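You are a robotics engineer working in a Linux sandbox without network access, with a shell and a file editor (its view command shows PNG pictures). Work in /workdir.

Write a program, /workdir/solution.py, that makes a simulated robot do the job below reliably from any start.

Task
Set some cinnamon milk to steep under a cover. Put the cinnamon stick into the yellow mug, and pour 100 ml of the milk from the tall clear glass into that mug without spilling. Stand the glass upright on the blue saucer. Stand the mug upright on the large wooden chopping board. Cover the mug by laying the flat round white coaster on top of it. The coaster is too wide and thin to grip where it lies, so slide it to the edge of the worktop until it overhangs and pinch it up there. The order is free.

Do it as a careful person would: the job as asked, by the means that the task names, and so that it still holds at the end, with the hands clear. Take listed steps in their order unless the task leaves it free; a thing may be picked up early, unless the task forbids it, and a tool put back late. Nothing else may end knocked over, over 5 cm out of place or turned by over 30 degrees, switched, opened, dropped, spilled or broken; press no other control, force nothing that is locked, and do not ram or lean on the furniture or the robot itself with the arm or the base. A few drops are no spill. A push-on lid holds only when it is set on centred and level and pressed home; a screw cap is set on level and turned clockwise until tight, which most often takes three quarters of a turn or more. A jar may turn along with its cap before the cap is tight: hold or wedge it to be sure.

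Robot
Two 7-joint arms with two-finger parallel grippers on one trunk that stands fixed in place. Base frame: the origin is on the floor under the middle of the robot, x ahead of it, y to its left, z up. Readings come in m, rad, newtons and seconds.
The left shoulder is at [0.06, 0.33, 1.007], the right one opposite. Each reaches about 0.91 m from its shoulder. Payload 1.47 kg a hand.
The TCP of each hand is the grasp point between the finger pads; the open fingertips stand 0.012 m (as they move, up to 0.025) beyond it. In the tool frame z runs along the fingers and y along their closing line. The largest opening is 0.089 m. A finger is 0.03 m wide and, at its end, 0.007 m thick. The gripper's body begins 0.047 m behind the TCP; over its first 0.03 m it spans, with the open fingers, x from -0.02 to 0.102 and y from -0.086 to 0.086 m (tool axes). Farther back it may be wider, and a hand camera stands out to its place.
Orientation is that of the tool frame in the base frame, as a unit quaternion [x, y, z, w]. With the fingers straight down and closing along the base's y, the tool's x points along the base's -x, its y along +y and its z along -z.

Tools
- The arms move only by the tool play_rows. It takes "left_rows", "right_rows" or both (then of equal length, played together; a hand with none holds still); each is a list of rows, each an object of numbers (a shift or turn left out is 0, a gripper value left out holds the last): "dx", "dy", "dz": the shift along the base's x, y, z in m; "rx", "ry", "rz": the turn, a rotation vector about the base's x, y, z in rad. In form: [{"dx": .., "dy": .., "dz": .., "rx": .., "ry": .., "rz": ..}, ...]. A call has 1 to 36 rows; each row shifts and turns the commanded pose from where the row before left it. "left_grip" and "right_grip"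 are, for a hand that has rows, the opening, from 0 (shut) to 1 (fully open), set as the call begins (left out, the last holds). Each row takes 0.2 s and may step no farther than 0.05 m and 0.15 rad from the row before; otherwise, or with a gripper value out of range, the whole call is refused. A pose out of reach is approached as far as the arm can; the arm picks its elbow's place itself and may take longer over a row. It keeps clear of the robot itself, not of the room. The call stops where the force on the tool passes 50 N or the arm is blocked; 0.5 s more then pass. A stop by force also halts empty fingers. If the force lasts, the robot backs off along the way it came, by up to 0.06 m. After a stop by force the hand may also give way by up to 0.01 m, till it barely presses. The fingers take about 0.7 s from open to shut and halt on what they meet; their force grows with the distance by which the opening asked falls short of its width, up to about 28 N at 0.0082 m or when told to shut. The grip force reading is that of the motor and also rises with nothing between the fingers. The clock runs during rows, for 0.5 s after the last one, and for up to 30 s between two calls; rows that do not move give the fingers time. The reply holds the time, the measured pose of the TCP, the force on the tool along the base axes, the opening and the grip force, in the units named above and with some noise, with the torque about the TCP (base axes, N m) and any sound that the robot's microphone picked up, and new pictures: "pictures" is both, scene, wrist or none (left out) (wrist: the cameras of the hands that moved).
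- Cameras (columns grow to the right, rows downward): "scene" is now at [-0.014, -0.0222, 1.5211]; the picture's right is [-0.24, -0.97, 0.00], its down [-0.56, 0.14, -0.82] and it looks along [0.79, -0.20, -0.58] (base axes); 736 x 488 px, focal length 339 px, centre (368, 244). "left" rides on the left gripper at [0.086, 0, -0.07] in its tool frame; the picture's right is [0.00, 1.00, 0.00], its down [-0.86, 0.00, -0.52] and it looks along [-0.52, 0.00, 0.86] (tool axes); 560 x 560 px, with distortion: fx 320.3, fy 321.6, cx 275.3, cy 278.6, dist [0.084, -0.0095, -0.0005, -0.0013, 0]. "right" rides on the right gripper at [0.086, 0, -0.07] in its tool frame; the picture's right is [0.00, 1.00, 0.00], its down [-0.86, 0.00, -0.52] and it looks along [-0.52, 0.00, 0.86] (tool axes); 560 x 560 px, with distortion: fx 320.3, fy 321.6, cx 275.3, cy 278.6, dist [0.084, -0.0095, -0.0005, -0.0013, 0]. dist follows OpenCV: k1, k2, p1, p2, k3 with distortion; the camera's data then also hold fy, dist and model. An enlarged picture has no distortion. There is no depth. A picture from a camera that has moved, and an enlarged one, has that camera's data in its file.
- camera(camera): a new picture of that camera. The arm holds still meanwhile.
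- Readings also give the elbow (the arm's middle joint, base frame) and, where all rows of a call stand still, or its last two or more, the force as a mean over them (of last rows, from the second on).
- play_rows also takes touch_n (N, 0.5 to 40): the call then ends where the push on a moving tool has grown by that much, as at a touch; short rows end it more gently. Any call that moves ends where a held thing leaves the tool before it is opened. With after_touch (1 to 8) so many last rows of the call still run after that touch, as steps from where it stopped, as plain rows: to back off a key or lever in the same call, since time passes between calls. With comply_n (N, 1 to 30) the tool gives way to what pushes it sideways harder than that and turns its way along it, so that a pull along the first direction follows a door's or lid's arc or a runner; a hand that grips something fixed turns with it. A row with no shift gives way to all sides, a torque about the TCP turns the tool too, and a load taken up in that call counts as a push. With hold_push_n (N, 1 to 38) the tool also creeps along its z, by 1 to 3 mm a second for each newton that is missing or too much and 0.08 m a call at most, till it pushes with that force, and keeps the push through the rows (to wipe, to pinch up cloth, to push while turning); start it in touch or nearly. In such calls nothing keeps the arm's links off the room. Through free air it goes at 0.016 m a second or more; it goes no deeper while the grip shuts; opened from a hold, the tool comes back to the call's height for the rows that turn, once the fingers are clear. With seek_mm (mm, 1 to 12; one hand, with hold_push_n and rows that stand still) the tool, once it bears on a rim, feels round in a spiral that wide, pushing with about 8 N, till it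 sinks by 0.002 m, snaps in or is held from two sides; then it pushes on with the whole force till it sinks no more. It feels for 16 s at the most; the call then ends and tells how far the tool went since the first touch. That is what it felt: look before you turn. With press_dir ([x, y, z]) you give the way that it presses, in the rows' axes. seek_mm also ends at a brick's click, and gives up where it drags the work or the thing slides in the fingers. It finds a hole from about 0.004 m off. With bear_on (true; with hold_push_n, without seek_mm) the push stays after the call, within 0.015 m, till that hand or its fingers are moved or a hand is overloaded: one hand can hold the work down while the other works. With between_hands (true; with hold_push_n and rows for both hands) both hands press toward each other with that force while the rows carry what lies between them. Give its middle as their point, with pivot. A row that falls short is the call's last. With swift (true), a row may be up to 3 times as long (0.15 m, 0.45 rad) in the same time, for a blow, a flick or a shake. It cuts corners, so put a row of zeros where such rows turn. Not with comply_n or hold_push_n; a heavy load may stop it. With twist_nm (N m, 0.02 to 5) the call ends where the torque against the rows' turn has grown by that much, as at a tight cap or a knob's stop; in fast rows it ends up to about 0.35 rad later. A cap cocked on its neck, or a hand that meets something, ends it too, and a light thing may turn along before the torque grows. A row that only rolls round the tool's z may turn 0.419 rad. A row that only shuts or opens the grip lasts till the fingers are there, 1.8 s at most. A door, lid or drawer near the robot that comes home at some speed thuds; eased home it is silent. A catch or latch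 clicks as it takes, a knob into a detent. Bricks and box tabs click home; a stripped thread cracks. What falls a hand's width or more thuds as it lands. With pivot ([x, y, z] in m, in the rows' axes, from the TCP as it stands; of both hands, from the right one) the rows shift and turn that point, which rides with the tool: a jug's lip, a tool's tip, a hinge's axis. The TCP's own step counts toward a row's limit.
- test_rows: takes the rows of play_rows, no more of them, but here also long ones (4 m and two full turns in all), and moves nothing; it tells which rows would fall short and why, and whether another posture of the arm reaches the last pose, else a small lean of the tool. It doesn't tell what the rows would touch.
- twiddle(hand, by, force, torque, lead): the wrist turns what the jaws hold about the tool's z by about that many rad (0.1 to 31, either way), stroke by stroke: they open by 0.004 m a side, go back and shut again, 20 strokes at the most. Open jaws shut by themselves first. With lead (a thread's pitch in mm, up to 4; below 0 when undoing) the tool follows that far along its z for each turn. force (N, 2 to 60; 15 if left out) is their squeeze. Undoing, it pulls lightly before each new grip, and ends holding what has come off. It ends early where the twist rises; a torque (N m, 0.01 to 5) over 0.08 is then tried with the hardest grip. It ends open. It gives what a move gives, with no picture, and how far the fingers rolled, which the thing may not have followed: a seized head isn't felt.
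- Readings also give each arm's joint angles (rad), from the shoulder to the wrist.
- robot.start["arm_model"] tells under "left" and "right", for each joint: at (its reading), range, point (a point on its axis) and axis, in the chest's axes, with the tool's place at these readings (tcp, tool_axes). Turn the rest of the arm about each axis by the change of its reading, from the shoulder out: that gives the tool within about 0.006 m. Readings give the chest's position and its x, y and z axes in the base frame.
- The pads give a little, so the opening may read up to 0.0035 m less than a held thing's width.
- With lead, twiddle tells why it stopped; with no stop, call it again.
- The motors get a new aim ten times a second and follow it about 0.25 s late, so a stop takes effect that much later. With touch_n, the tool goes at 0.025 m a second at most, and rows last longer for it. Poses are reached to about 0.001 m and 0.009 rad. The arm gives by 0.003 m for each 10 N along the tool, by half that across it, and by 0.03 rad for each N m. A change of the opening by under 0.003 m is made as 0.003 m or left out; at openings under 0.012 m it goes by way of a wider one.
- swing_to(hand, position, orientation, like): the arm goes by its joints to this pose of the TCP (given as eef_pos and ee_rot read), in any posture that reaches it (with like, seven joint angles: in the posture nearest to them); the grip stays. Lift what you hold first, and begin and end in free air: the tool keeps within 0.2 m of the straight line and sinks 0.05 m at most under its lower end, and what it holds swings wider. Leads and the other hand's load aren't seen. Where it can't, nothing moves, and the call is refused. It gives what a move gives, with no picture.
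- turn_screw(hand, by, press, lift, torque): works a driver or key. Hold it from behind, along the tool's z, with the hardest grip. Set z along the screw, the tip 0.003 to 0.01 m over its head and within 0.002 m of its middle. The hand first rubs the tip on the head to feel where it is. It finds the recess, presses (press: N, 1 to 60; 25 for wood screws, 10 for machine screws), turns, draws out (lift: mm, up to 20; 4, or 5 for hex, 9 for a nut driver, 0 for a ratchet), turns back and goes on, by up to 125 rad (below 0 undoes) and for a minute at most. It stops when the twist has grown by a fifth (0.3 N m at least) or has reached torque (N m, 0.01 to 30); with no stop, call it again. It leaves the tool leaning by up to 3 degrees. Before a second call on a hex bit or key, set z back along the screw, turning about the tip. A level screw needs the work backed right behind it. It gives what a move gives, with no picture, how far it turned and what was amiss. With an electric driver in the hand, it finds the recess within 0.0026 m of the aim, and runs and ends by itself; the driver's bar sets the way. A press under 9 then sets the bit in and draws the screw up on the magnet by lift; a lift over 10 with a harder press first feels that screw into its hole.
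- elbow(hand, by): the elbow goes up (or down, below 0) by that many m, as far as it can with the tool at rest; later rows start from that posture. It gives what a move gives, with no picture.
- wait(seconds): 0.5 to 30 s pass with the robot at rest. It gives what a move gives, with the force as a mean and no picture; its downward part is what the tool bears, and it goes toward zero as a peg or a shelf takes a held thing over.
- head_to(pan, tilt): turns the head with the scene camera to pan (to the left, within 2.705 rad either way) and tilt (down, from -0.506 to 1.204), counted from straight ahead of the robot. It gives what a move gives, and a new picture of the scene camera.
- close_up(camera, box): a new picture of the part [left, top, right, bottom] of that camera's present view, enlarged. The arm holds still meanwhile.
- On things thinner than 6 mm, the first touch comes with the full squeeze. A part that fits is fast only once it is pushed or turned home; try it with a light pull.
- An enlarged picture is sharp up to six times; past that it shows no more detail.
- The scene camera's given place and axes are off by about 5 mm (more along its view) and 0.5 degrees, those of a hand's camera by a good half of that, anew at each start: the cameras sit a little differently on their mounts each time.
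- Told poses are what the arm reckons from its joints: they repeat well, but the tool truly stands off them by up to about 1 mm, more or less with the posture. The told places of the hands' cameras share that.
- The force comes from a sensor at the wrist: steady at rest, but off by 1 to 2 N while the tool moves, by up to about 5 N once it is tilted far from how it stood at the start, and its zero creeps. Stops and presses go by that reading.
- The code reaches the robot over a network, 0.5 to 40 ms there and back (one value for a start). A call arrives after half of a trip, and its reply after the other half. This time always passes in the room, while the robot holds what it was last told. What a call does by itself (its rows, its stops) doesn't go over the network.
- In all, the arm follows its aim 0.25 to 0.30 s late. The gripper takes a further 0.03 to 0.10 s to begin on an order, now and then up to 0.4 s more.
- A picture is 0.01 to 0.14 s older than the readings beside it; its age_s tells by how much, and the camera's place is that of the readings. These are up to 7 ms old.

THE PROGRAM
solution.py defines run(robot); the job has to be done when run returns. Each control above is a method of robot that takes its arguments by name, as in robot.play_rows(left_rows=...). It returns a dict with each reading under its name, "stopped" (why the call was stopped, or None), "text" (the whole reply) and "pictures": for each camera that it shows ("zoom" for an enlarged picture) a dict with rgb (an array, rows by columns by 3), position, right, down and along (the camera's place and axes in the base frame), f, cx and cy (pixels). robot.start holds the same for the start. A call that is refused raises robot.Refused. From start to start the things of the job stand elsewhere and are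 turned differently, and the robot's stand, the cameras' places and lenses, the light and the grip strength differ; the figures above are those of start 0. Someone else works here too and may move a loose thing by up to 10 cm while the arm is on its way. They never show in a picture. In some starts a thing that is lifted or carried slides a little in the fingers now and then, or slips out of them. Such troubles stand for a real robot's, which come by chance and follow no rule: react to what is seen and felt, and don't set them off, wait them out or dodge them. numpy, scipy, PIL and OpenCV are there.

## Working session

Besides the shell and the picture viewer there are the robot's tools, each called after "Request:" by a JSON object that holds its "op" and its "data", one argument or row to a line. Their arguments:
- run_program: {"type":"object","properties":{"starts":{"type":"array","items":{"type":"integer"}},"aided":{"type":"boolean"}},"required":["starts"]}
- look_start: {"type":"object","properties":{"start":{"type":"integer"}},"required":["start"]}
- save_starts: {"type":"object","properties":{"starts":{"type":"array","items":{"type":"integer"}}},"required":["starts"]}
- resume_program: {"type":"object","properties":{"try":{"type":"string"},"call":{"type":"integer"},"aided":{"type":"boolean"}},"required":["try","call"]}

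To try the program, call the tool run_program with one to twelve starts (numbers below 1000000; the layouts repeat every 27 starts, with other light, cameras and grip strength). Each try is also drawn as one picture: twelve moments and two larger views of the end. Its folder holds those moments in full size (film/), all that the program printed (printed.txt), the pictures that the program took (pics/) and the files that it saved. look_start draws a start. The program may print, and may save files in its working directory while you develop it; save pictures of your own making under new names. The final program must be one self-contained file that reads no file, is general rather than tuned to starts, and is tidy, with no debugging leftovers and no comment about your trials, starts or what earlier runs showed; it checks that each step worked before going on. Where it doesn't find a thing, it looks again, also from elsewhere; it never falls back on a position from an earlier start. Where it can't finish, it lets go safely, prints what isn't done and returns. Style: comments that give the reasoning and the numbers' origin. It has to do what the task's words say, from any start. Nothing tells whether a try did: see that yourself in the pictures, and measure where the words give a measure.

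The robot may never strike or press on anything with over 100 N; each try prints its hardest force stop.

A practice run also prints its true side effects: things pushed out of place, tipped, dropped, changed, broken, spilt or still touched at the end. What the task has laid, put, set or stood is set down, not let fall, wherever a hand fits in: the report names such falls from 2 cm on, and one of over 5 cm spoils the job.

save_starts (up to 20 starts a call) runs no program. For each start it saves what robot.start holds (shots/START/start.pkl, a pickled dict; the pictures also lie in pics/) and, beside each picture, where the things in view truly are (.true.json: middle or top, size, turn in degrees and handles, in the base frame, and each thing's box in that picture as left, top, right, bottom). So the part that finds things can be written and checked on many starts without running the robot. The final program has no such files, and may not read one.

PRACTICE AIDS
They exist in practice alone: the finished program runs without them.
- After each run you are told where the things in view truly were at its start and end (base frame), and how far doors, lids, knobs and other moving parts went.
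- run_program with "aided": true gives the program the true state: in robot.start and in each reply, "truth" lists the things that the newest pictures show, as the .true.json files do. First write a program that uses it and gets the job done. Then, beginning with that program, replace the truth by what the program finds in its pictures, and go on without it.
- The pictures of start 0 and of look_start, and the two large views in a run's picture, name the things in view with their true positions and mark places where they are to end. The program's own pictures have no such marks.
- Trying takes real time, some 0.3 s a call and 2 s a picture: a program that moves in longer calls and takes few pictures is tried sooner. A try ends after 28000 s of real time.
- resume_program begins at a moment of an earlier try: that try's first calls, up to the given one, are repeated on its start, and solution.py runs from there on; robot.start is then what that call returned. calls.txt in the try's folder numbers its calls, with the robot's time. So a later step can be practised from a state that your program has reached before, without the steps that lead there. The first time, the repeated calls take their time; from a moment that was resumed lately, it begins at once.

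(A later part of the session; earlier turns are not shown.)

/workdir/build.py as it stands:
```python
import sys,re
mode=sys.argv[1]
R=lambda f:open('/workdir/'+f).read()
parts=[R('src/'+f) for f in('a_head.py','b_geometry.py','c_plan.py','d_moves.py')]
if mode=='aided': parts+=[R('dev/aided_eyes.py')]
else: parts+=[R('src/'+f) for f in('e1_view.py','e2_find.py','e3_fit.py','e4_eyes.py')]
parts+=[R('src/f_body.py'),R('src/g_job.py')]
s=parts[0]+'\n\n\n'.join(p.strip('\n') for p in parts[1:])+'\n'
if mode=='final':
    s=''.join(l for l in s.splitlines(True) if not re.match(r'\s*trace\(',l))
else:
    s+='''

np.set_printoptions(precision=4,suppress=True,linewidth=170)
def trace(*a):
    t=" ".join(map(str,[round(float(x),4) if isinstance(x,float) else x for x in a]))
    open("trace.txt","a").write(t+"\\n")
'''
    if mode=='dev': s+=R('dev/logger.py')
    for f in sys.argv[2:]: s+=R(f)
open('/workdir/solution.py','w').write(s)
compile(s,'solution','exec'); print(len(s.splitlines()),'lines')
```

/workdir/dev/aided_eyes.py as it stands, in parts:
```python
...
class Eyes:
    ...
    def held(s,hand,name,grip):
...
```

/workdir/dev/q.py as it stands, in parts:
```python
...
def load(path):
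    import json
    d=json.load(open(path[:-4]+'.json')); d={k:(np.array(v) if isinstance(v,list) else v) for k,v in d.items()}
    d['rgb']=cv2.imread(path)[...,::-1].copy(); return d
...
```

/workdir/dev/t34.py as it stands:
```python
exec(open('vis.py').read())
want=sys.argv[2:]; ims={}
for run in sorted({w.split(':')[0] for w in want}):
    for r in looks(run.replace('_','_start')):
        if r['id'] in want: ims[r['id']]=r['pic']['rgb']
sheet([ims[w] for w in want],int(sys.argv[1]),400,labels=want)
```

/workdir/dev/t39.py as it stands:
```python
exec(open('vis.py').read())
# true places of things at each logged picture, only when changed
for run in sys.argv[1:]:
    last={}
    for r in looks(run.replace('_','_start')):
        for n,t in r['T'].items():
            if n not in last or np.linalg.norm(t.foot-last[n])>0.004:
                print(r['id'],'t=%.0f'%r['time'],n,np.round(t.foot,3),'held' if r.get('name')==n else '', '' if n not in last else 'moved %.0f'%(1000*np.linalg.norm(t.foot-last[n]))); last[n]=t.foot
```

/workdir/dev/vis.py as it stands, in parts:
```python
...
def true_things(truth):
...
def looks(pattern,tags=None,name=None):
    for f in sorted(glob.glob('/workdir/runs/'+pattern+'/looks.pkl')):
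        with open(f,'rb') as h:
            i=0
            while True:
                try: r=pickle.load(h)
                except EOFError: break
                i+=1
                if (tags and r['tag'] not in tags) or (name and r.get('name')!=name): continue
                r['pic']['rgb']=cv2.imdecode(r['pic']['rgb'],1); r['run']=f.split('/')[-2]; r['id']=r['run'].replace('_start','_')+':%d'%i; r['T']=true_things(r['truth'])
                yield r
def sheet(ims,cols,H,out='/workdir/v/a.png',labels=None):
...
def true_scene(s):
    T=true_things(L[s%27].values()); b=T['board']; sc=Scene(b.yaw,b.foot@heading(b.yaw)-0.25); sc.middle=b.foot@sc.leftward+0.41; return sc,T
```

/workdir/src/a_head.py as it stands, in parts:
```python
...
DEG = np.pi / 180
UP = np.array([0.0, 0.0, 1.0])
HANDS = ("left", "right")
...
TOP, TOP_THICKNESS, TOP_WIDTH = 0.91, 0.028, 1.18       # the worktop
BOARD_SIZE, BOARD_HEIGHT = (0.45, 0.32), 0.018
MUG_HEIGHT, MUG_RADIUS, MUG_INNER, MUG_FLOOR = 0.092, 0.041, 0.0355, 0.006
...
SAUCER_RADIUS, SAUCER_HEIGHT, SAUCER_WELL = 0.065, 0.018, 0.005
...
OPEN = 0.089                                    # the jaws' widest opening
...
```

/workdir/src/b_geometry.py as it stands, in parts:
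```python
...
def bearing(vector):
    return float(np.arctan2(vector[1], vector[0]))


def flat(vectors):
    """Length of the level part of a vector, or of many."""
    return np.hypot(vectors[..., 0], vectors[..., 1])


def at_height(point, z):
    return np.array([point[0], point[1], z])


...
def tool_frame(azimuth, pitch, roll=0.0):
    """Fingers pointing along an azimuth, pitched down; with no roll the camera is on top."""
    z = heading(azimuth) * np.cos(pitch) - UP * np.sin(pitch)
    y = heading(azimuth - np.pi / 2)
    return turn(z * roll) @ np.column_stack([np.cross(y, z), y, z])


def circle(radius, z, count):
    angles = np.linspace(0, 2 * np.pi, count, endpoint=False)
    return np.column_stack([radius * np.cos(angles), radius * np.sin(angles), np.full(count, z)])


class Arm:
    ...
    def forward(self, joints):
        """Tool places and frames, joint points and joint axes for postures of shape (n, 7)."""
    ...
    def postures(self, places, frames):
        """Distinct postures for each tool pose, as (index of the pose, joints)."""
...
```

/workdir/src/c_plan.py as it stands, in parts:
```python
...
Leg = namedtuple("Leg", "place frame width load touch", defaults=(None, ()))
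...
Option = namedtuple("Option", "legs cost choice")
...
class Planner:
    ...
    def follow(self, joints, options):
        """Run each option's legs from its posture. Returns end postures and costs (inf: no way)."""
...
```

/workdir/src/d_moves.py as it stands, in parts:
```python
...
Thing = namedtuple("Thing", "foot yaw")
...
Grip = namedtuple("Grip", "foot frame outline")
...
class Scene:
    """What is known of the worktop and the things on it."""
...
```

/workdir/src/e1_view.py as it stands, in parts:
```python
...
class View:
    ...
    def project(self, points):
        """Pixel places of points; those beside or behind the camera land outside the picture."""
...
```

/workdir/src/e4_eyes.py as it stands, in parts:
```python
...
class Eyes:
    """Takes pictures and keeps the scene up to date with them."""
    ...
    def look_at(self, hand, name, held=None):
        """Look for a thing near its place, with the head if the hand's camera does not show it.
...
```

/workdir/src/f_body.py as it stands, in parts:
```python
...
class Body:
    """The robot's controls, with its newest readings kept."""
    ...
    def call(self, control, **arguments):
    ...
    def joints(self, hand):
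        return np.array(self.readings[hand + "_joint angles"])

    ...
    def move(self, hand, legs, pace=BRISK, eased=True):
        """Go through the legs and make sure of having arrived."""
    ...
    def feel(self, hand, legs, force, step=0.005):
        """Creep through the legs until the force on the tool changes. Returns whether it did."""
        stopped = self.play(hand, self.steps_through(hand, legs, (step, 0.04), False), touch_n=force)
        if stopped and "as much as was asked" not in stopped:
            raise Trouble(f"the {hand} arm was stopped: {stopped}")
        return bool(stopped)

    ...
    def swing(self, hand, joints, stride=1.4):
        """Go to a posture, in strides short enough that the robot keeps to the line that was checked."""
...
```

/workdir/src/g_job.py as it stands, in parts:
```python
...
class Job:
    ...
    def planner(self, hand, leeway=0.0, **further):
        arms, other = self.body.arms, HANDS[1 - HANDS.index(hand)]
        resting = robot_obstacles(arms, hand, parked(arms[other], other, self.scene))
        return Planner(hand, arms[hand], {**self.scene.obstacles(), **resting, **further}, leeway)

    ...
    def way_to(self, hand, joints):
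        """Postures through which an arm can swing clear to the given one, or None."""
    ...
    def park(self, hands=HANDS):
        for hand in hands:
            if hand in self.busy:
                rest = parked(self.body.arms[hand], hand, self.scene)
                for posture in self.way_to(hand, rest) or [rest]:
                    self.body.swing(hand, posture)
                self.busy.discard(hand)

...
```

```bash
cd /workdir/dev; export OMP_NUM_THREADS=1; cat > t40.py <<'E'
# replay the logged "moved" looks
exec(open('vis.py').read())
import re
class FB:
    def __init__(s,r): s.r=r
    def picture(s,h): return s.r['pic']
    def width(s,h): return s.r['widths'][h]
    def pose(s,h): return s.r['poses'][h]
def eyes_for(r):
    e=Eyes.__new__(Eyes); e.body=FB(r); e.doubts=dict(r['doubts']); e.shifts=dict(r['shifts']); h=r['cam']; p,f=r['poses'][h]
    e.mounts={h:{a:np.array(r['pic'][a])@f for a in('right','down','along')}}; e.mounts[h]['position']=(r['pic']['position']-p)@f
    e.scene=Scene(*r['edge']); e.scene.things={n:Thing(*t) for n,t in r['prior'].items()}
    e.scene.middle=true_scene(int(r['run'].split('start')[1]))[0].middle
    return e
if __name__=='__main__':
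  out=[]
  def trace(*a):
    if a[0]=='  sight': out.append(a)
  for pat in sys.argv[1:]:
    milk={}
    for r in looks(pat):
        if 'moved' not in r['stack'] or r['cam'] not in HANDS: continue
        if r['run'] not in milk:
            g=re.findall(r'^gauge (\S+) (\S+)',open('../runs/'+r['run']+'/trace.txt').read(),re.M); milk[r['run']]=next((float(a) for a,b in g if float(b)>.48),160)
        e=eyes_for(r); held=r['name']; tgt={'mug':'board','stick':'mug','coaster':'mug','glass':'saucer' if 'deliver' in r['stack'] else 'mug'}[held]
        e.scene.milk=milk[r['run']]-(100 if tgt=='saucer' else 0)
        class NoHead(Exception): pass
        def hv(p): raise NoHead
        e.head_views=hv; out.clear(); before=e.scene.things[tgt].foot
        try: ch=e.look_at(r['cam'],tgt,(held,Grip(*r['grip'])))
        except NoHead: ch=None
        t=r['T'].get(tgt); a=out[0]
        print(r['id'],held,'->',tgt,'knee' if 'pour' in r['stack'] else '','score %.2f'%a[2],'raw err %s'%(t and round(1000*flat(a[4]-t.foot))),'prior err %s'%(t and round(1000*flat(before-t.foot))),'change',ch if ch is None else round(1000*ch))
E
python t40.py '02[1567]_start*' | sort -k2,5 -s
```

```text
021_0:198 coaster -> mug  score 0.71 raw err 2 prior err 5 change 0
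021_4:56 coaster -> mug  score 0.90 raw err 2 prior err 1 change 0
025_0:52 coaster -> mug  score 0.76 raw err 2 prior err 1 change 0
025_1:43 coaster -> mug  score 0.77 raw err 0 prior err 3 change 0
025_4:79 coaster -> mug  score 0.90 raw err 2 prior err 2 change 0
027_10:108 coaster -> mug  score 0.76 raw err 4 prior err 3 change 0
027_2:64 coaster -> mug  score 0.92 raw err 4 prior err 2 change 0
027_3:45 coaster -> mug  score 0.79 raw err 2 prior err 1 change 0
027_7:56 coaster -> mug  score 0.90 raw err 8 prior err 1 change 0
027_8:77 coaster -> mug  score 0.89 raw err 4 prior err 1 change 0
021_0:25 glass -> mug  score 0.47 raw err 6 prior err 3 change 5
021_0:71 glass -> mug  score 0.43 raw err None prior err None change 90
021_0:90 glass -> mug  score 0.32 raw err None prior err None change None
021_0:113 glass -> mug  score 0.51 raw err None prior err None change 89
021_0:132 glass -> mug  score 0.44 raw err None prior err None change 90
021_0:151 glass -> mug  score 0.34 raw err None prior err None change None
021_0:177 glass -> mug  score 0.47 raw err None prior err None change 2
021_4:23 glass -> mug  score 0.64 raw err 2 prior err 0 change 2
025_0:34 glass -> mug  score 0.32 raw err 13 prior err 3 change None
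025_1:27 glass -> mug  score 0.42 raw err 4 prior err 1 change 3
025_2:24 glass -> mug  score 0.83 raw err 1 prior err 1 change 1
025_4:24 glass -> mug  score 0.52 raw err 2 prior err 1 change 3
025_4:37 glass -> mug  score 0.46 raw err 4 prior err 2 change 2
027_10:54 glass -> mug  score 0.65 raw err 3 prior err 5 change 2
027_10:75 glass -> mug  score 0.68 raw err 2 prior err 3 change 2
027_10:93 glass -> mug  score 0.65 raw err 5 prior err 2 change 0
027_2:40 glass -> mug  score 0.62 raw err 1 prior err 1 change 2
027_3:28 glass -> mug  score 0.55 raw err 5 prior err 2 change 7
027_7:29 glass -> mug  score 0.44 raw err 9 prior err 2 change 10
027_7:43 glass -> mug  score 0.47 raw err 7 prior err 1 change 8
027_8:40 glass -> mug  score 0.67 raw err 0 prior err 2 change 2
027_8:62 glass -> mug  score 0.34 raw err 4 prior err 4 change None
027_9:37 glass -> mug  score 0.66 raw err 2 prior err 5 change 7
027_10:56 glass -> mug knee score 0.27 raw err 3 prior err 3 change None
027_10:77 glass -> mug knee score 0.37 raw err 2 prior err 2 change None
027_10:95 glass -> mug knee score 0.31 raw err 84 prior err 2 change None
027_2:42 glass -> mug knee score 0.76 raw err 1 prior err 1 change 2
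027_3:30 glass -> mug knee score 0.57 raw err 1 prior err 5 change 5
027_7:31 glass -> mug knee score 0.42 raw err 2 prior err 9 change 10
027_7:45 glass -> mug knee score 0.28 raw err 2 prior err 7 change None
027_8:66 glass -> mug knee score 0.54 raw err 0 prior err 4 change 4
027_9:39 glass -> mug knee score 0.73 raw err 1 prior err 2 change 2
021_0:189 glass -> saucer  score 0.57 raw err 41 prior err 1 change 41
021_4:35 glass -> saucer  score 0.76 raw err 48 prior err 2 change 49
025_0:40 glass -> saucer  score 0.52 raw err 5 prior err 4 change 0
025_1:31 glass -> saucer  score 0.87 raw err 3 prior err 3 change 0
025_2:28 glass -> saucer  score 0.25 raw err 55 prior err 17 change None
025_4:28 glass -> saucer  score 0.56 raw err 14 prior err 2 change 0
025_4:41 glass -> saucer  score 0.68 raw err 5 prior err 1 change 0
025_4:43 glass -> saucer  score 0.94 raw err 4 prior err 25 change 0
025_4:45 glass -> saucer  score 0.74 raw err 8 prior err 4 change 0
027_10:80 glass -> saucer  score 0.96 raw err 10 prior err 2 change 0
027_10:82 glass -> saucer  score 0.87 raw err None prior err None change 46
027_10:84 glass -> saucer  score 0.94 raw err 17 prior err 5 change 0
027_10:98 glass -> saucer  score 0.32 raw err 70 prior err 1 change None
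027_2:45 glass -> saucer  score 0.51 raw err 21 prior err 17 change 34
027_2:47 glass -> saucer  score 0.86 raw err 2 prior err 14 change 0
027_2:56 glass -> saucer  score 0.79 raw err 2 prior err 1 change 0
027_3:33 glass -> saucer  score 0.99 raw err 5 prior err 4 change 0
027_3:35 glass -> saucer  score 0.86 raw err 4 prior err 33 change 31
027_3:37 glass -> saucer  score 0.97 raw err 13 prior err 4 change 0
027_6:75 glass -> saucer  score 0.80 raw err 12 prior err 3 change 0
027_7:34 glass -> saucer  score 0.99 raw err 5 prior err 4 change 0
027_7:48 glass -> saucer  score 0.77 raw err 23 prior err 2 change 0
027_8:69 glass -> saucer  score 0.99 raw err 7 prior err 1 change 0
027_9:42 glass -> saucer  score 0.64 raw err 8 prior err 2 change 0
021_0:16 mug -> board  score 0.38 raw err 9 prior err 25 change None
021_4:16 mug -> board  score 0.84 raw err 11 prior err 10 change 0
025_0:24 mug -> board  score 0.42 raw err 10 prior err 20 change None
025_1:17 mug -> board  score 0.46 raw err 10 prior err 8 change None
025_2:16 mug -> board  score 0.88 raw err 6 prior err 10 change 0
025_4:16 mug -> board  score 0.84 raw err 11 prior err 10 change 0
027_10:35 mug -> board  score 0.85 raw err 6 prior err 10 change 0
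027_10:46 mug -> board  score 0.86 raw err 13 prior err 8 change 0
027_2:16 mug -> board  score 0.90 raw err 9 prior err 10 change 0
027_3:16 mug -> board  score 0.85 raw err 10 prior err 18 change 0
027_5:18 mug -> board  score 0.47 raw err 16 prior err 5 change None
027_6:34 mug -> board  score -0.22 raw err 1034 prior err 855 change None
027_6:36 mug -> board  score -0.38 raw err 1142 prior err 1026 change None
027_7:17 mug -> board  score 0.68 raw err 15 prior err 8 change 0
027_8:28 mug -> board  score 0.85 raw err 4 prior err 18 change 0
027_9:16 mug -> board  score 0.86 raw err 14 prior err 8 change 0
027_9:27 mug -> board  score 0.51 raw err 35 prior err 35 change 0
021_0:54 stick -> mug  score 0.91 raw err 2 prior err 1 change 3
021_4:39 stick -> mug  score 0.91 raw err 1 prior err 2 change 3
025_0:45 stick -> mug  score 0.91 raw err 1 prior err 3 change 4
025_1:36 stick -> mug  score 0.85 raw err 3 prior err 4 change 4
025_4:62 stick -> mug  score 0.91 raw err 1 prior err 2 change 1
027_10:39 stick -> mug  score 0.88 raw err 2 prior err 4 change 2
027_2:32 stick -> mug  score 0.90 raw err 1 prior err 2 change 1
027_3:20 stick -> mug  score 0.79 raw err 1 prior err 4 change 3
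027_5:24 stick -> mug  score 0.91 raw err 3 prior err 1 change 4
027_7:21 stick -> mug  score 0.88 raw err 1 prior err 1 change 1
027_8:32 stick -> mug  score 0.87 raw err 1 prior err 3 change 3
027_9:20 stick -> mug  score 0.88 raw err 1 prior err 1 change 1
```

```bash
cd /workdir/dev; export OMP_NUM_THREADS=1; cat > t41.py <<'E'
# moves of things that were not held
exec(open('vis.py').read())
def recs(pattern):
    for f in sorted(glob.glob('/workdir/runs/'+pattern+'/looks.pkl')):
        with open(f,'rb') as h:
            i=0
            while True:
                try: r=pickle.load(h)
                except EOFError: break
                i+=1; r['run']=f.split('/')[-2]; r['id']=r['run'].replace('_start','_')+':%d'%i; r['T']=true_things(r['truth']); yield r
last={};held={};run=None
for pat in sys.argv[1:]:
  for r in recs(pat):
    if r['run']!=run: run=r['run']; last={}; held=set(); lid={}
    if r.get('name'): held.add(r['name'])
    for n,t in r['T'].items():
        if n in last and n not in held and flat(t.foot-last[n])>0.02:
            print(lid[n],'->',r['id'],'t=%.0f'%r['time'],n,'moved',np.round(t.foot-last[n],3),'/'.join(r['stack'][2:6]))
        last[n]=t.foot; lid[n]=r['id']
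        if r.get('name')!=n: held.discard(n)
E
python t41.py '02*_start*'; ls ../runs/027_start8; cat ../runs/027_start8/printed.txt
```

```text
021_0:194 -> 021_0:195 t=814 coaster moved [-0.033  0.002  0.   ] slide_coaster/look_out/look_round/hand_views
021_4:52 -> 021_4:53 t=306 coaster moved [-0.096  0.     0.   ] slide_coaster/look_out/look_round/hand_views
025_0:48 -> 025_0:49 t=277 coaster moved [-0.034  0.     0.   ] advance/slide_coaster/look_out/look_round
025_1:39 -> 025_1:40 t=294 coaster moved [-0.089  0.004  0.   ] advance/slide_coaster/look_out/look_round
025_2:34 -> 025_2:35 t=224 coaster moved [-0.1    0.003  0.   ] advance/slide_coaster/look_out/look_round
025_4:49 -> 025_4:50 t=297 stick moved [0.073 0.04  0.   ] survey/survey
025_4:65 -> 025_4:66 t=382 coaster moved [-0.096  0.001  0.   ] advance/slide_coaster/look_out/look_round
027_10:104 -> 027_10:105 t=606 coaster moved [-0.044 -0.044  0.   ] advance/slide_coaster/look_out/look_round
027_2:19 -> 027_2:20 t=118 stick moved [-0.027 -0.069  0.   ] survey/survey
027_2:60 -> 027_2:61 t=347 coaster moved [-0.101  0.     0.   ] advance/slide_coaster/look_out/look_round
027_3:41 -> 027_3:42 t=278 coaster moved [-0.135  0.002  0.   ] advance/slide_coaster/look_out/look_round
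027_5:27 -> 027_5:28 t=165 coaster moved [-0.052 -0.058  0.   ] advance/slide_coaster/look_out/look_round
027_7:52 -> 027_7:53 t=359 coaster moved [-0.053 -0.001  0.   ] advance/slide_coaster/look_out/look_round
027_8:73 -> 027_8:74 t=402 coaster moved [-0.081  0.001  0.   ] advance/slide_coaster/look_out/look_round
027_9:25 -> 027_9:26 t=150 stick moved [ 0.014  0.073 -0.002] advance/mug_to_board/deliver/convey
calls.txt
film
film.png
looks.pkl
pics
printed.txt
solution.py
trace.txt
Trouble: the fingers met something on their way round the mug.
Trouble: the glass has slid in the fingers.
Done: 101 ml of milk steep under the coaster.
```

```bash
cd /workdir/dev; export OMP_NUM_THREADS=1; cat > t42.py <<'E'
src=open('t40.py').read().split("if __name__")[0]; exec(src)
import re
ims=[];lab=[]
ids=sys.argv[1:]
for run in sorted({i.split(':')[0] for i in ids}):
    g=re.findall(r'^gauge (\S+) (\S+)',open('../runs/'+run.replace('_','_start')+'/trace.txt').read(),re.M); milk=next((float(a) for a,b in g if float(b)>.48),160)
    for r in looks(run.replace('_','_start')):
        if r['id'] not in ids: continue
        e=eyes_for(r); e.scene.milk=milk-100*('deliver' in r['stack']); keep={}
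        def sn(view,name,finder=None): keep['v']=view; raise KeyError
        e.sight_near=sn; tgt='saucer' if 'deliver' in r['stack'] else 'mug'
        try: e.look_at(r['cam'],tgt,(r['name'],Grip(*r['grip'])))
        except KeyError: pass
        v=keep['v']; im=v.rgb.copy(); im[v.clear<.5]*=(1,.6,1)
        f=r['T'][tgt].foot if tgt in r['T'] else e.scene.things[tgt].foot
        for p in v.project(f+(circle(SAUCER_RADIUS,.016,60) if tgt=='saucer' else circle(MUG_INNER,MUG_HEIGHT,60))): cv2.circle(im,tuple(map(int,p)),2,(0,255,0),-1)
        ims.append(im); lab.append(r['id'])
sheet(ims,4,380,labels=lab)
E
python t42.py 021_0:189 021_4:35 025_0:40 025_2:28 027_10:98 027_2:45 027_9:42 025_4:28
```

```text
(no output)
```

View /workdir/v/a.png

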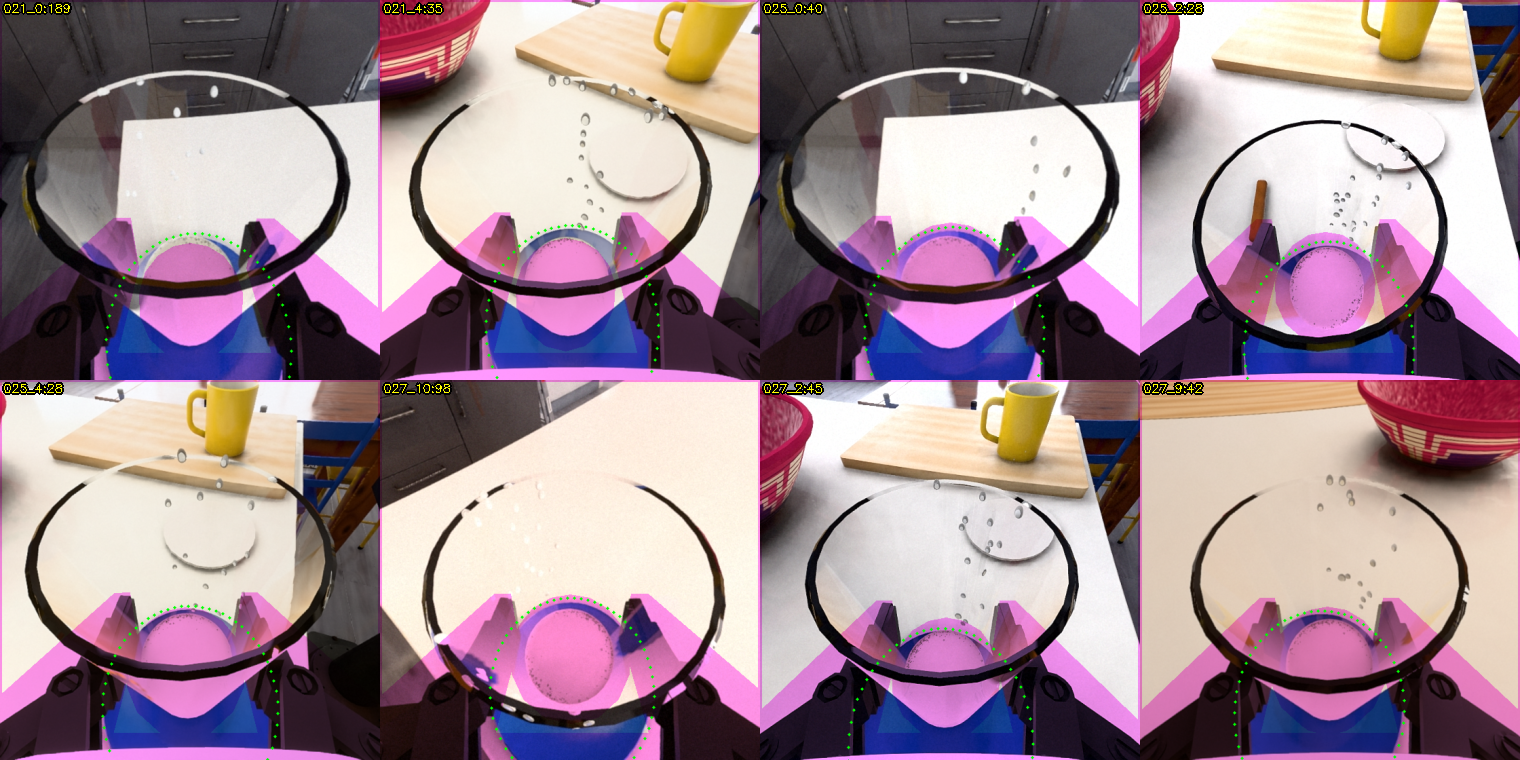

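```bash
cd /workdir; ls runs/013_start14 runs/017_start5; grep -il "moved\|not where\|change" runs/0[01]*/printed.txt runs/0[01]*/trace.txt 2>/dev/null | head -30; head -40 runs/017_start5/trace.txt 2>/dev/null | cut -c1-160; cat dev/aided_eyes.py | head -70
```

```text
runs/013_start14:
calls.txt
film
film.png
pics
printed.txt
solution.py
survey.pkl

runs/017_start5:
calls.txt
film
film.png
looks.pkl
pics
printed.txt
solution.py
trace.txt
runs/006_start0/printed.txt
runs/009_start1/printed.txt
runs/010_start1/printed.txt
runs/010_start28/printed.txt
runs/010_start55/printed.txt
runs/010_start82/printed.txt
runs/011_start82/printed.txt
runs/012_start9/printed.txt
runs/016_start3/printed.txt
runs/016_start7/printed.txt
STEP mug_to_board 13.1
begin left 2.248 [-0.2197 -0.0978  0.002   2.0997  1.7655  0.8207 -2.0161] [-0.248 -0.096  0.026  2.1    1.77   0.826 -2.018] 1
grip mug 0.078 23.5
convey mug False 45.7 [-0.1, 0.2, -2.9] 23.7
stood mug [-0.0004  0.0001  0.0007] [0.0, 0.1, -0.6]
STEP pour_milk 56.3
begin left 2.5347 [-0.8829 -0.2925 -0.0084  2.2198  1.4272  0.7712 -1.7298] [-0.836 -0.295 -0.045  2.224  1.421  0.756 -1.726] 1
grip glass 0.0573 23.4
convey glass False 104.5 [-0.1, 0.3, -3.8] 23.0
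convey glass False 169.7 [-0.1, -0.3, -3.2] 22.3
stood glass [-0.0004 -0.001   0.0017] [-0.1, 0.0, -3.0]
STEP stick_to_mug 180.8
begin left 1.3601 [-0.3499 -0.0425 -0.3372  1.6597  0.6385  1.6425 -1.7428] [-0.648 -0.035 -0.049  1.653  0.651  1.656 -1.751] 1
stick touch [-0.0001  0.0003  0.0007] [-0.2, 0.2, 0.4]
grip stick 0.0117 28.0
stick width 0.0117
stick in False [-0.0003  0.0004  0.0002] [-0.5, 0.4, -0.3]
STEP slide_coaster 214.7
begin left 1.217 [-0.1814 -0.1723  0.3581  1.6574  0.0603  1.6458 -0.0541] [-0.208 -0.178  0.379  1.66   0.068  1.644 -0.059] 1
press [0.0002 0.     0.0002] [-0.2, -0.1, 0.4]
drawn None [0.0012 0.0004 0.0003] [1.0, 0.3, 5.8]
  off at coaster [0.0023 0.0013 0.    ]
STEP cover_mug 237.2
begin left 0.9203 [ 1.1359  0.1936 -0.0316  1.8536 -1.415   1.8512  0.4972] [ 1.11   0.194 -0.003  1.852 -1.415  1.854  0.496] 1
grip coaster 0.007 27.8
laid True [ 0.0001 -0.0002  0.0016] [0.4, -0.6, 1.1]
# development only: takes the same pictures as the real eyes, answers from the truth, and logs both
import pickle
np.set_printoptions(precision=4,suppress=True,linewidth=170)
NAMES={'board':'large chopping board','mug':'yellow mug','glass':'tall glass','saucer':'saucer','coaster':'coaster','stick':'cinnamon stick'}
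def true_things(truth):
    out={}
    for t in truth or []:
        for n,k in NAMES.items():
            if t['name']==k:
                y=np.radians(t['yaw'])
                if n=='board': c=at_height(t.get('top',t.get('centre')),TOP)
                else:
                    c=np.array(t['centre'],float); c[2]-=t['size'][2]/2
                    if n=='mug': c-=0.0175*heading(y)
                out[n]=Thing(c,y)
    return out
class Eyes:
    def __init__(s,body): s.body=body; s.log=[]; s.last={}
    def note(s,tag,reply,cam,**kw):
        pic=dict(reply['pictures'][cam]); pic['rgb']=cv2.imencode('.png',pic['rgb'])[1]
        T=true_things(reply.get('truth'))
        rec=dict(tag=tag,cam=cam,pic=pic,truth=reply.get('truth'),time=s.body.readings['time_s'],
                 poses={h:s.body.pose(h) for h in HANDS},widths={h:s.body.width(h) for h in HANDS},joints={h:s.body.joints(h) for h in HANDS},**kw)
        with open('looks.pkl','ab') as f: pickle.dump(rec,f)
        for n,t in T.items():
            if n in s.last and n!=kw.get('name') and t.foot[2]<TOP+0.002 and s.last[n].foot[2]<TOP+0.002 and flat(t.foot-s.last[n].foot)>0.004: trace('  MOVED',n,t.foot-s.last[n].foot,'seen at',tag,kw.get('name'))
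        s.last.update(T); return T
    def snap(s,tag,hand,scene=None,**kw):
        return s.note(tag,s.body.call('camera',camera=hand),hand,prior={n:tuple(t) for n,t in scene.things.items()} if scene else None,**kw)
    def find_worktop(s):
        T=s.note('start',s.body.readings,'scene')
        if 'board' not in T: T=s.note('start2',s.body.call('head_to',pan=-0.5,tilt=0.72),'scene')
        b=T['board']; return Scene(b.yaw,b.foot@heading(b.yaw)-0.25)
    def survey(s,scene):
        b=s.last['board']
        for k in (0.15,0.6):
            X=b.foot+k*scene.leftward
            T=s.note('head',s.body.call('head_to',pan=bearing(X),tilt=0.72),'scene')
            if 'stick' in T and T['stick'].foot[2]>TOP+0.025: del T['stick']; scene.things.pop('stick',0)
            scene.things.update(T)
    def look_over(s,hand,scene,name):
        was=scene.things[name]; T=s.snap('over',hand,scene,name=name)
        if name in T and flat(T[name].foot-was.foot)>0.004: trace('  MOVED target (over)',name,T[name].foot-was.foot)
        scene.things.update({n:t for n,t in T.items() if n in scene.things})
    def look_at(s,hand,scene,name,tag='at'):
        was=scene.things[name]; T=s.snap(tag,hand,scene,name=name)
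        if name not in T: trace('  not in view',tag,name); return 0
        d=flat(T[name].foot-was.foot)
        if d>0.002: trace('  off',tag,name,T[name].foot-was.foot)
        scene.things[name]=T[name]; return d
    def look_below(s,hand,scene,name): return s.look_at(hand,scene,name,'below')
    def held(s,hand,name,grip):
        p,R=s.body.pose(hand)
        r=s.body.call('camera',camera=hand); s.note('held',r,hand,name=name,grip=tuple(grip))
        t=[t for t in r['truth'] if t['name']==NAMES[name]]
        if not t: trace('  held not in view',name); return grip
        t=t[0]; A=R@grip.frame; h={'mug':MUG_HEIGHT,'glass':GLASS_HEIGHT,'coaster':COASTER_HEIGHT}[name]
        c=np.array(t['centre'])-(0.0175*heading(np.radians(t['yaw'])) if name=='mug' else 0)
        model=np.degrees(np.arccos(min(1,A[2,2])))
        if model<15 and abs(t['tilt']-model)>2.5 and name!='coaster':
            ax=c-p; sg=np.sign(ax@A[:,0])*np.sign(ax@A[:,2]); A=turn(R[:,1]*-sg*np.radians(t['tilt']))@turn(UP*bearing(A[:,0])); trace('  TILTED',t['tilt'],sg)
        foot=(c-A[:,2]*h/2-p)@R; d=(foot-grip.foot)@grip.frame
        if np.abs(d).max()>0.002 or abs(t['tilt']-model)>1.5: trace('  held',name,'slide',d,'tilt',t['tilt'],'model %.1f'%model,'w',s.body.width(hand),'t',s.body.readings['time_s'])
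        return grip._replace(foot=foot,frame=R.T@A)
```

```bash
cd /workdir; grep -v "^shift" runs/027_start8/trace.txt | awk '/^STEP mug/,/^PIC 17 /' | cut -c1-150 | head -40; cd dev; python t39.py 027_8 | head -14; sed -n 1,60p ../runs/027_start8/calls.txt | cut -c1-200
```

```text
STEP mug_to_board 34.4
begin left 1.3874 [ 0.6776  0.062  -0.1967  1.93   -1.5481  1.1979  1.9621] 1
PIC 11 left advance/mug_to_board/pick_vessel/reach/look_round/hand_views t=44.7
  sight mug 0.8191 0.0032 [0.712  0.3097 0.    ] 0.91
  sight glass 0.6905 0.0085 [0.7094 0.6115 0.    ] 0.91
PIC 12 left advance/mug_to_board/pick_vessel/reach/find/look_at/hand_views t=48.1
  sight mug 0.7457 0.0038 [0.7101 0.3091 0.    ] 0.91
  sight glass 0.4285 0.0348 [0.707  0.6076 0.    ] 0.91
TROUBLE the fingers met something on their way round the mug 51.5
PIC 13 scene survey/survey t=64.4
PIC 14 zoom survey/survey t=64.4
PIC 15 scene survey/survey t=65.8
PIC 16 zoom survey/survey t=65.8
PIC 17 scene survey/survey t=67.2
STEP mug_to_board 83.8
begin left 1.748 [ 0.6815  0.0516 -0.193   1.9418 -1.5488  1.2032  1.9639] 1
PIC 23 left advance/mug_to_board/pick_vessel/reach/look_round/hand_views t=88.5
  sight mug 0.8308 0.0032 [0.712 0.311 0.   ] 0.91
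  sight glass 0.6887 0.0085 [0.7081 0.6128 0.    ] 0.91
PIC 24 left advance/mug_to_board/pick_vessel/reach/find/look_at/hand_views t=93.2
  sight mug 0.7455 0.0031 [0.7113 0.3087 0.    ] 0.91
  sight saucer 0.9047 0.009 [0.5485 0.5697 0.    ] 0.91
grip mug 0.0789 25.6
PIC 25 left advance/mug_to_board/pick_vessel/regard/seat/hand_views t=102.3
  seat mug 1.0 [ 0.0027  0.0002 -0.0024] -0.541
PIC 26 left advance/mug_to_board/pick_vessel/secure/regard/seat/hand_views t=103.6
  seat mug 1.0 [ 0.0001 -0.      0.    ] 0.0548
convey mug False 120.6 [-0.1, 0.3, -3.0] 25.7
PIC 27 left advance/mug_to_board/deliver/convey/secure/regard/seat/hand_views t=120.6
  seat mug 1.0 [-0.0044  0.0001 -0.0047] -2.8842
PIC 28 left advance/mug_to_board/deliver/moved/look_at/hand_views t=120.6
  sight board 0.8462 0.0029 [ 0.717 -0.082  0.   ] 0.91
stood mug [ 0.0002 -0.0002 -0.0022] [0.5, 0.0, -0.6]
PIC 29 left advance/mug_to_board/deliver/stand/find/look_at/hand_views t=130.0
  sight mug 0.7849 0.0032 [ 0.6287 -0.0412  0.    ] 0.928
  sight board 0.8754 0.0042 [ 0.7168 -0.0823  0.    ] 0.91
  sight stick 0.8536 0.0054 [0.6861 0.1619 0.    ] 0.91
STEP stick_to_mug 132.2
begin left 1.2784 [-1.3613  0.7831  1.8132  1.7564 -0.1077  1.0389 -0.9455] 2
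PIC 30 left advance/stick_to_mug/reach/look_round/hand_views t=139.2
027_8:1 t=11 stick [0.689 0.166 0.91 ]  
027_8:1 t=11 mug [0.712 0.312 0.91 ]  
027_8:1 t=11 saucer [0.547 0.577 0.91 ]  
027_8:1 t=11 board [ 0.715 -0.085  0.91 ]  
027_8:1 t=11 coaster [0.582 0.248 0.91 ]  
027_8:5 t=14 glass [0.709 0.621 0.91 ]  
027_8:26 t=104 mug [0.711 0.313 0.93 ] held moved 20
027_8:27 t=121 mug [ 0.631 -0.039  0.942] held moved 361
027_8:29 t=130 mug [ 0.632 -0.04   0.928]  moved 14
027_8:32 t=160 stick [ 0.643 -0.046  1.098] held moved 287
027_8:33 t=169 stick [ 0.641 -0.047  0.969]  moved 129
027_8:38 t=193 glass [0.709 0.622 0.93 ] held moved 20
027_8:39 t=220 glass [0.649 0.05  0.947] held moved 575
027_8:41 t=226 glass [0.648 0.043 0.973] held moved 27
1 2.2 s swing_to
2 4.5 s swing_to
3 6.7 s swing_to
4 9.0 s swing_to
5 10.7 s head_to
6 10.7 s close_up
7 12.1 s head_to
8 12.1 s close_up
9 13.5 s head_to
10 13.5 s close_up
11 14.9 s head_to
12 14.9 s close_up
13 21.4 s play_rows
14 24.3 s swing_to
15 24.4 s camera
16 29.8 s swing_to
17 31.3 s play_rows
18 34.4 s swing_to
19 34.5 s camera
20 38.7 s swing_to
21 40.2 s play_rows
22 42.9 s swing_to
23 44.7 s swing_to
24 44.7 s camera
25 48.1 s play_rows
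26 48.1 s camera
27 49.7 s play_rows
28 51.5 s play_rows
29 53.1 s play_rows
30 58.0 s play_rows
31 59.9 s swing_to
32 62.5 s swing_to
33 64.4 s head_to
34 64.5 s close_up
35 65.8 s head_to
36 65.8 s close_up
37 67.2 s head_to
38 67.2 s close_up
39 68.6 s head_to
40 68.6 s close_up
41 74.9 s play_rows
42 77.5 s swing_to
43 77.5 s camera
44 80.7 s play_rows
45 82.2 s swing_to
46 83.8 s swing_to
47 83.8 s camera
48 86.5 s play_rows
49 88.5 s swing_to
50 88.5 s camera
51 93.2 s play_rows
52 93.2 s camera
53 94.5 s play_rows
54 99.5 s play_rows
55 100.4 s play_rows
56 102.3 s play_rows
57 102.3 s camera
58 103.6 s play_rows
59 103.6 s camera
60 111.5 s play_rows
```

```bash
cd /workdir/dev; export OMP_NUM_THREADS=1; python t34.py 3 027_8:11 027_8:12 027_8:24; cat > /tmp/q.py <<'E'
exec(open('vis.py').read())
for r in looks('027_start8'):
    i=int(r['id'].split(':')[1])
    if i in(11,12,13,23,24,25):
        print(r['id'],r['prior']['mug'][0],r['prior']['mug'][1]/DEG,'true',r['T'].get('mug') and (r['T']['mug'].foot,r['T']['mug'].yaw/DEG),r['poses']['left'][0],bearing(r['poses']['left'][1][:,2])/DEG,np.arcsin(-r['poses']['left'][1][2,2])/DEG)
    if i>25: break
E
python /tmp/q.py; grep -h "MOVED\|moved" ../runs/0[01]*/printed.txt ../runs/01*/trace.txt | head -30
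```

```text
027_8:11 [0.714  0.3101 0.91  ] 84.0 true (array([0.7121, 0.3115, 0.91  ]), np.float64(87.0)) [0.6478 0.249  1.1608] 43.49336358237019 9.116168215723258
027_8:12 [0.712  0.3097 0.91  ] 82.0 true (array([0.7121, 0.3115, 0.91  ]), np.float64(87.0)) [0.6464 0.2481 0.995 ] 43.210850374259515 9.081917720825532
027_8:13 [0.7101 0.3091 0.91  ] 82.0 true (array([0.7121, 0.3115, 0.91  ]), np.float64(87.0)) [0.2384 0.7119 1.1751] 65.41996712487949 79.042966495353
027_8:23 [0.7104 0.3086 0.91  ] 84.0 true (array([0.7121, 0.3115, 0.91  ]), np.float64(87.0)) [0.6448 0.2475 1.1606] 42.96435777708221 9.1781755368503
027_8:24 [0.712 0.311 0.91 ] 82.0 true (array([0.7121, 0.3115, 0.91  ]), np.float64(87.0)) [0.6853 0.2221 1.0041] 73.43227790224103 19.785129473462625
027_8:25 [0.7113 0.3087 0.91  ] 82.0 true (array([0.7121, 0.3115, 0.91  ]), np.float64(87.0)) [0.7094 0.3013 0.9651] 73.39396199742133 19.873774595459736
REFUSED it found no way there; nothing moved
REFUSED it found no way there; nothing moved
  MOVED coaster [0.018 0.036 0.   ] seen at held mug
  MOVED stick [ 0.089 -0.183  0.184] seen at below mug
  MOVED stick [ 0.002 -0.005 -0.125] seen at at mug
  MOVED glass [-0.055 -0.508 -0.036] seen at below mug
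  MOVED coaster [-0.084 -0.103  0.   ] seen at below mug
  MOVED stick [ 0.122 -0.387  0.183] seen at below mug
  MOVED glass [-0.104 -0.405  0.002] seen at below mug
```

View /workdir/v/a.png

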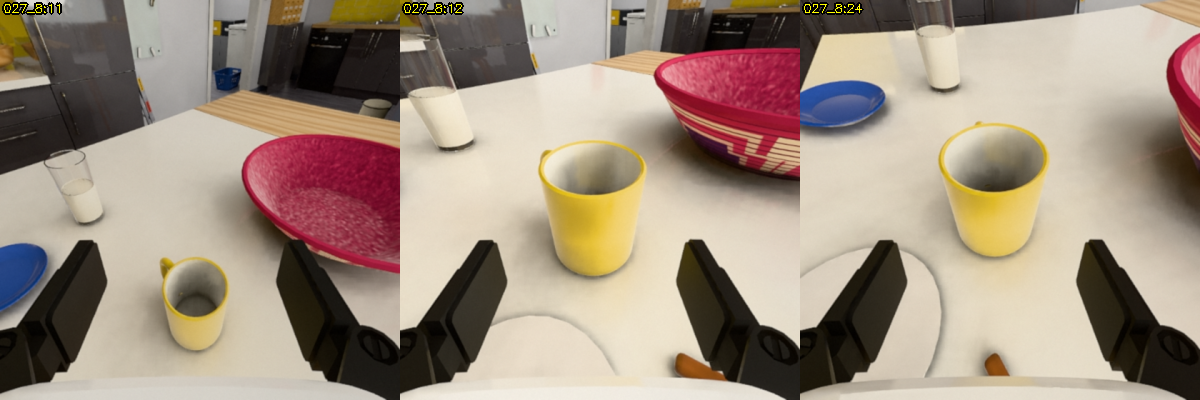

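```bash
cd /workdir; cat > dev/x_touch.py <<'E'

def run(robot):
    b=Body(robot); h='left'
    p,f=b.pose(h); print(p,b.joints(h),b.readings[h+'_force'])
    d=at_height(f[:,2],0); d/=np.linalg.norm(d)
    for i in range(9):
        r=b.call('play_rows',left_rows=[dict(dx=d[0]*0.004,dy=d[1]*0.004)]*2+[{}]*3,touch_n=8.0,pictures='both' if i in(3,5) else 'none')
        _,_,pts,ax=b.arms[h].forward(b.joints(h)[None])
        print(i,np.round(b.pose(h)[0]-p,4),r[h+'_force'],r[h+'_ft_torque'],r['stopped'],b.joints(h),np.round(pts[0,5],3),np.round(pts[0,3],3))
E
python build.py dev dev/x_touch.py
```

```text
2309 lines
```

Request:
{"op": "resume_program", "data": {
  "try": "027_start8",
  "call": 27,
  "aided": true
}}

```text
start 8: the program crashed; ended at 56 s after 4 calls; force stops 0; side effects: coaster is still touched; picture: runs/028_start8/film.png
truly, at the start (base frame, m): cinnamon stick middle [0.689, 0.166, 0.915], turned 107.0 degrees; yellow mug middle [0.713, 0.329, 0.956], turned 87.0 degrees; tall glass middle [0.709, 0.621, 0.98], turned -25.0 degrees; saucer middle [0.547, 0.577, 0.919], turned 136.0 degrees; large chopping board top [0.715, -0.085, 0.928], turned 0.0 degrees; coaster middle [0.582, 0.248, 0.913], turned -96.0 degrees
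truly, at the end (base frame, m): yellow mug middle [0.713, 0.329, 0.956], turned 87.0 degrees; tall glass middle [0.709, 0.621, 0.98], turned -25.0 degrees; large chopping board top [0.715, -0.085, 0.928], turned 0.0 degrees; coaster middle [0.599, 0.263, 0.913], turned -94.0 degrees; large chopping board middle [0.715, -0.085, 0.919], turned 0.0 degrees; woven basket middle [1.05, 0.25, 0.962], turned 33.0 degrees
[0.6453 0.2474 0.9572] [ 0.642  0.356 -0.162  2.08  -1.686  1.189  2.438] [0.4, 1.2, 2.7]
0 [ 0.0049  0.0043 -0.0004] [-0.9, -0.1, 3.4] [-0.17, 0.34, 0.04] None [ 0.632  0.363 -0.168  2.072 -1.693  1.173  2.435] [0.445 0.129 1.054] [0.188 0.247 1.262]
1 [ 0.0111  0.0102 -0.0005] [-1.1, -0.6, 3.2] [-0.17, 0.32, 0.07] None [ 0.618  0.37  -0.175  2.059 -1.702  1.157  2.433] [0.451 0.135 1.055] [0.191 0.248 1.261]
2 [ 0.0167  0.0155 -0.0006] [-1.2, -0.9, 3.2] [-0.17, 0.32, 0.08] None [ 0.607  0.379 -0.182  2.047 -1.71   1.143  2.433] [0.457 0.141 1.054] [0.194 0.249 1.26 ]
Traceback (most recent call last):
  File "solution.py", line 2307, in run
    r=b.call('play_rows',left_rows=[dict(dx=d[0]*0.004,dy=d[1]*0.004)]*2+[{}]*3,touch_n=8.0,pictures='both' if i in(3,5) else 'none')
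  File "solution.py", line 2290, in _logged
    rec=dict(tag=[n for n in st if n in('look_round','look_at','seat','gauge','survey','find_worktop')][-1],stack=st[st.index('run')+1:-2],cam=cam,pic=pic,truth=r.get('truth'),time=s.readings['time_s'],
                 ~~~~~~~~~~~~~~~~~~~~~~~~~~~~~~~~~~~~~~~~~~~~~~~~~~~~~~~~~~~~~~~~~~~~~~~~~~~~~~~~~~~~~~^^^^
IndexError: list index out of range
```

```bash
cd /workdir; cat > dev/x_touch.py <<'E'

Body.call=_call
def run(robot):
    j=Job(robot); b=j.body; j.park(); h='right'; arm=b.arms[h]
    top=TOP+BOARD_HEIGHT
    first=True
    for pitch,depths in ((9,(0.03,0.06,0.08,0.10,0.12,0.15,0.19,0.24,0.30)),(0,(0.08,0.10,0.12,0.15,0.30)),(20,(0.30,)),(14,(0.30,)),(26,(0.30,))):
        for d in depths:
            place=np.array([0.49+d,-0.13,top+0.09]); frame=tool_frame(0.0,pitch*DEG)
            if first:
                _,Q=arm.postures(place[None]+UP*0.1+np.array([0.1,0,0]),frame[None]); pl=j.planner(h)
                legs=[Leg(place,frame,OPEN),Leg(place-UP*0.04,frame,OPEN),Leg(place+np.array([0.27,0,-0.04]),frame,OPEN)]
                _,c=pl.follow(Q,[Option(legs,0,{})]*len(Q)); print(c); q=Q[np.argmin(c)]
                for p in j.way_to(h,q): b.swing(h,p)
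                first=False
            b.move(h,[Leg(place,frame,OPEN)])
            t=b.feel(h,[Leg(place-UP*0.085,frame,OPEN)],2.5,0.003)
            _,_,pts,ax=arm.forward(b.joints(h)[None])
            print(pitch,d,t,'tcp height %.4f'%(b.pose(h)[0][2]-top),b.readings[h+'_force'],b.readings[h+'_ft_torque'],'wrist',np.round(pts[0,5],3),b.joints(h))
            b.move(h,[Leg(place,frame,OPEN)])
    b.call('head_to',pan=-0.3,tilt=0.8)
E
python build.py dev dev/x_touch.py
```

```text
2321 lines
```

Request:
{"op": "run_program", "data": {
  "starts": [8]
}}

```text
start 8: the program ran to its end; ended at 135 s after 58 calls; force stops 0; side effects: none; picture: runs/029_start8/film.png
truly, at the start (base frame, m): cinnamon stick middle [0.689, 0.166, 0.915], turned 107.0 degrees; yellow mug middle [0.713, 0.329, 0.956], turned 87.0 degrees; tall glass middle [0.709, 0.621, 0.98], turned -25.0 degrees; saucer middle [0.547, 0.577, 0.919], turned 136.0 degrees; large chopping board top [0.715, -0.085, 0.928], turned 0.0 degrees; coaster middle [0.582, 0.248, 0.913], turned -96.0 degrees
truly, at the end (base frame, m): cinnamon stick middle [0.689, 0.166, 0.915], turned 107.0 degrees; yellow mug middle [0.713, 0.329, 0.956], turned 87.0 degrees; saucer middle [0.547, 0.577, 0.919], turned 136.0 degrees; large chopping board top [0.715, -0.085, 0.928], turned 0.0 degrees; coaster middle [0.582, 0.248, 0.913], turned -96.0 degrees; large chopping board middle [0.715, -0.085, 0.919], turned 0.0 degrees
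True tcp height 0.0168 [-0.4, 0.1, 0.3] [-0.02, -0.03, 0.02] wrist [ 0.287 -0.158  1.053] [ 0.625 -0.049  0.023  2.632 -2.346  0.986  2.752]
9 0.06 True tcp height 0.0170 [-0.1, 0.2, 0.3] [-0.02, -0.02, 0.0] wrist [ 0.318 -0.159  1.053] [ 0.588  0.021 -0.003  2.546 -2.41   0.953  2.768]
9 0.08 True tcp height 0.0239 [0.1, -0.1, 0.0] [0.01, 0.0, 0.02] wrist [ 0.337 -0.159  1.06 ] [ 0.562  0.049 -0.009  2.485 -2.431  0.918  2.752]
9 0.1 True tcp height 0.0417 [-0.1, -0.2, -0.2] [0.01, -0.03, 0.03] wrist [ 0.358 -0.161  1.077] [ 0.534  0.054 -0.019  2.414 -2.442  0.85   2.721]
9 0.12 True tcp height 0.0414 [-0.1, -0.1, -0.4] [0.01, -0.05, 0.01] wrist [ 0.378 -0.16   1.077] [ 0.511  0.106 -0.019  2.347 -2.449  0.829  2.724]
9 0.15 True tcp height 0.0417 [-0.3, -0.6, 0.1] [0.01, 0.0, 0.08] wrist [ 0.407 -0.159  1.076] [ 0.48   0.182 -0.023  2.25  -2.484  0.799  2.733]
9 0.19 True tcp height 0.0413 [-0.3, 0.0, -0.4] [0.01, -0.06, 0.0] wrist [ 0.448 -0.161  1.077] [ 0.429  0.283 -0.021  2.103 -2.524  0.737  2.735]
9 0.24 True tcp height 0.0415 [-0.4, -0.1, 0.0] [0.0, -0.01, 0.01] wrist [ 0.498 -0.162  1.077] [ 0.37   0.414 -0.005  1.909 -2.541  0.67   2.714]
9 0.3 True tcp height 0.0411 [0.4, -0.1, -0.2] [0.01, -0.02, 0.02] wrist [ 0.558 -0.166  1.076] [ 0.302  0.583  0.021  1.642 -2.531  0.576  2.651]
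0 0.08 True tcp height 0.0369 [-1.2, -1.0, 1.3] [-0.06, 0.15, 0.09] wrist [ 0.323 -0.154  1.038] [ 0.435  0.087  0.157  2.527 -2.482  1.145  2.817]
0 0.1 True tcp height 0.0552 [-0.2, 0.0, -0.6] [0.01, -0.08, 0.0] wrist [ 0.343 -0.158  1.054] [ 0.408  0.08   0.141  2.468 -2.513  1.077  2.798]
0 0.12 True tcp height 0.0548 [-0.4, -0.2, -0.2] [0.0, -0.03, 0.02] wrist [ 0.363 -0.156  1.055] [ 0.391  0.129  0.133  2.402 -2.531  1.056  2.793]
0 0.15 True tcp height 0.0549 [-0.4, -0.1, -0.2] [0.01, -0.02, 0.02] wrist [ 0.393 -0.157  1.054] [ 0.365  0.202  0.12   2.304 -2.564  1.025  2.789]
0 0.3 True tcp height 0.0551 [-0.2, -0.5, -0.2] [0.01, -0.02, 0.07] wrist [ 0.543 -0.161  1.053] [ 0.26   0.585  0.098  1.716 -2.667  0.801  2.742]
20 0.3 True tcp height 0.0234 [-0.5, -0.2, 0.0] [0.02, -0.03, 0.03] wrist [ 0.577 -0.183  1.087] [ 0.213  0.614  0.087  1.56  -2.264  0.375  2.351]
14 0.3 True tcp height 0.0336 [-0.4, -0.5, 0.0] [0.02, -0.03, 0.07] wrist [ 0.565 -0.175  1.08 ] [ 0.194  0.595  0.138  1.614 -2.443  0.506  2.506]
26 0.3 True tcp height 0.0194 [-0.1, 0.0, 0.3] [-0.01, -0.05, 0.02] wrist [ 0.585 -0.195  1.09 ] [ 0.19   0.625  0.087  1.531 -2.023  0.286  2.112]
```

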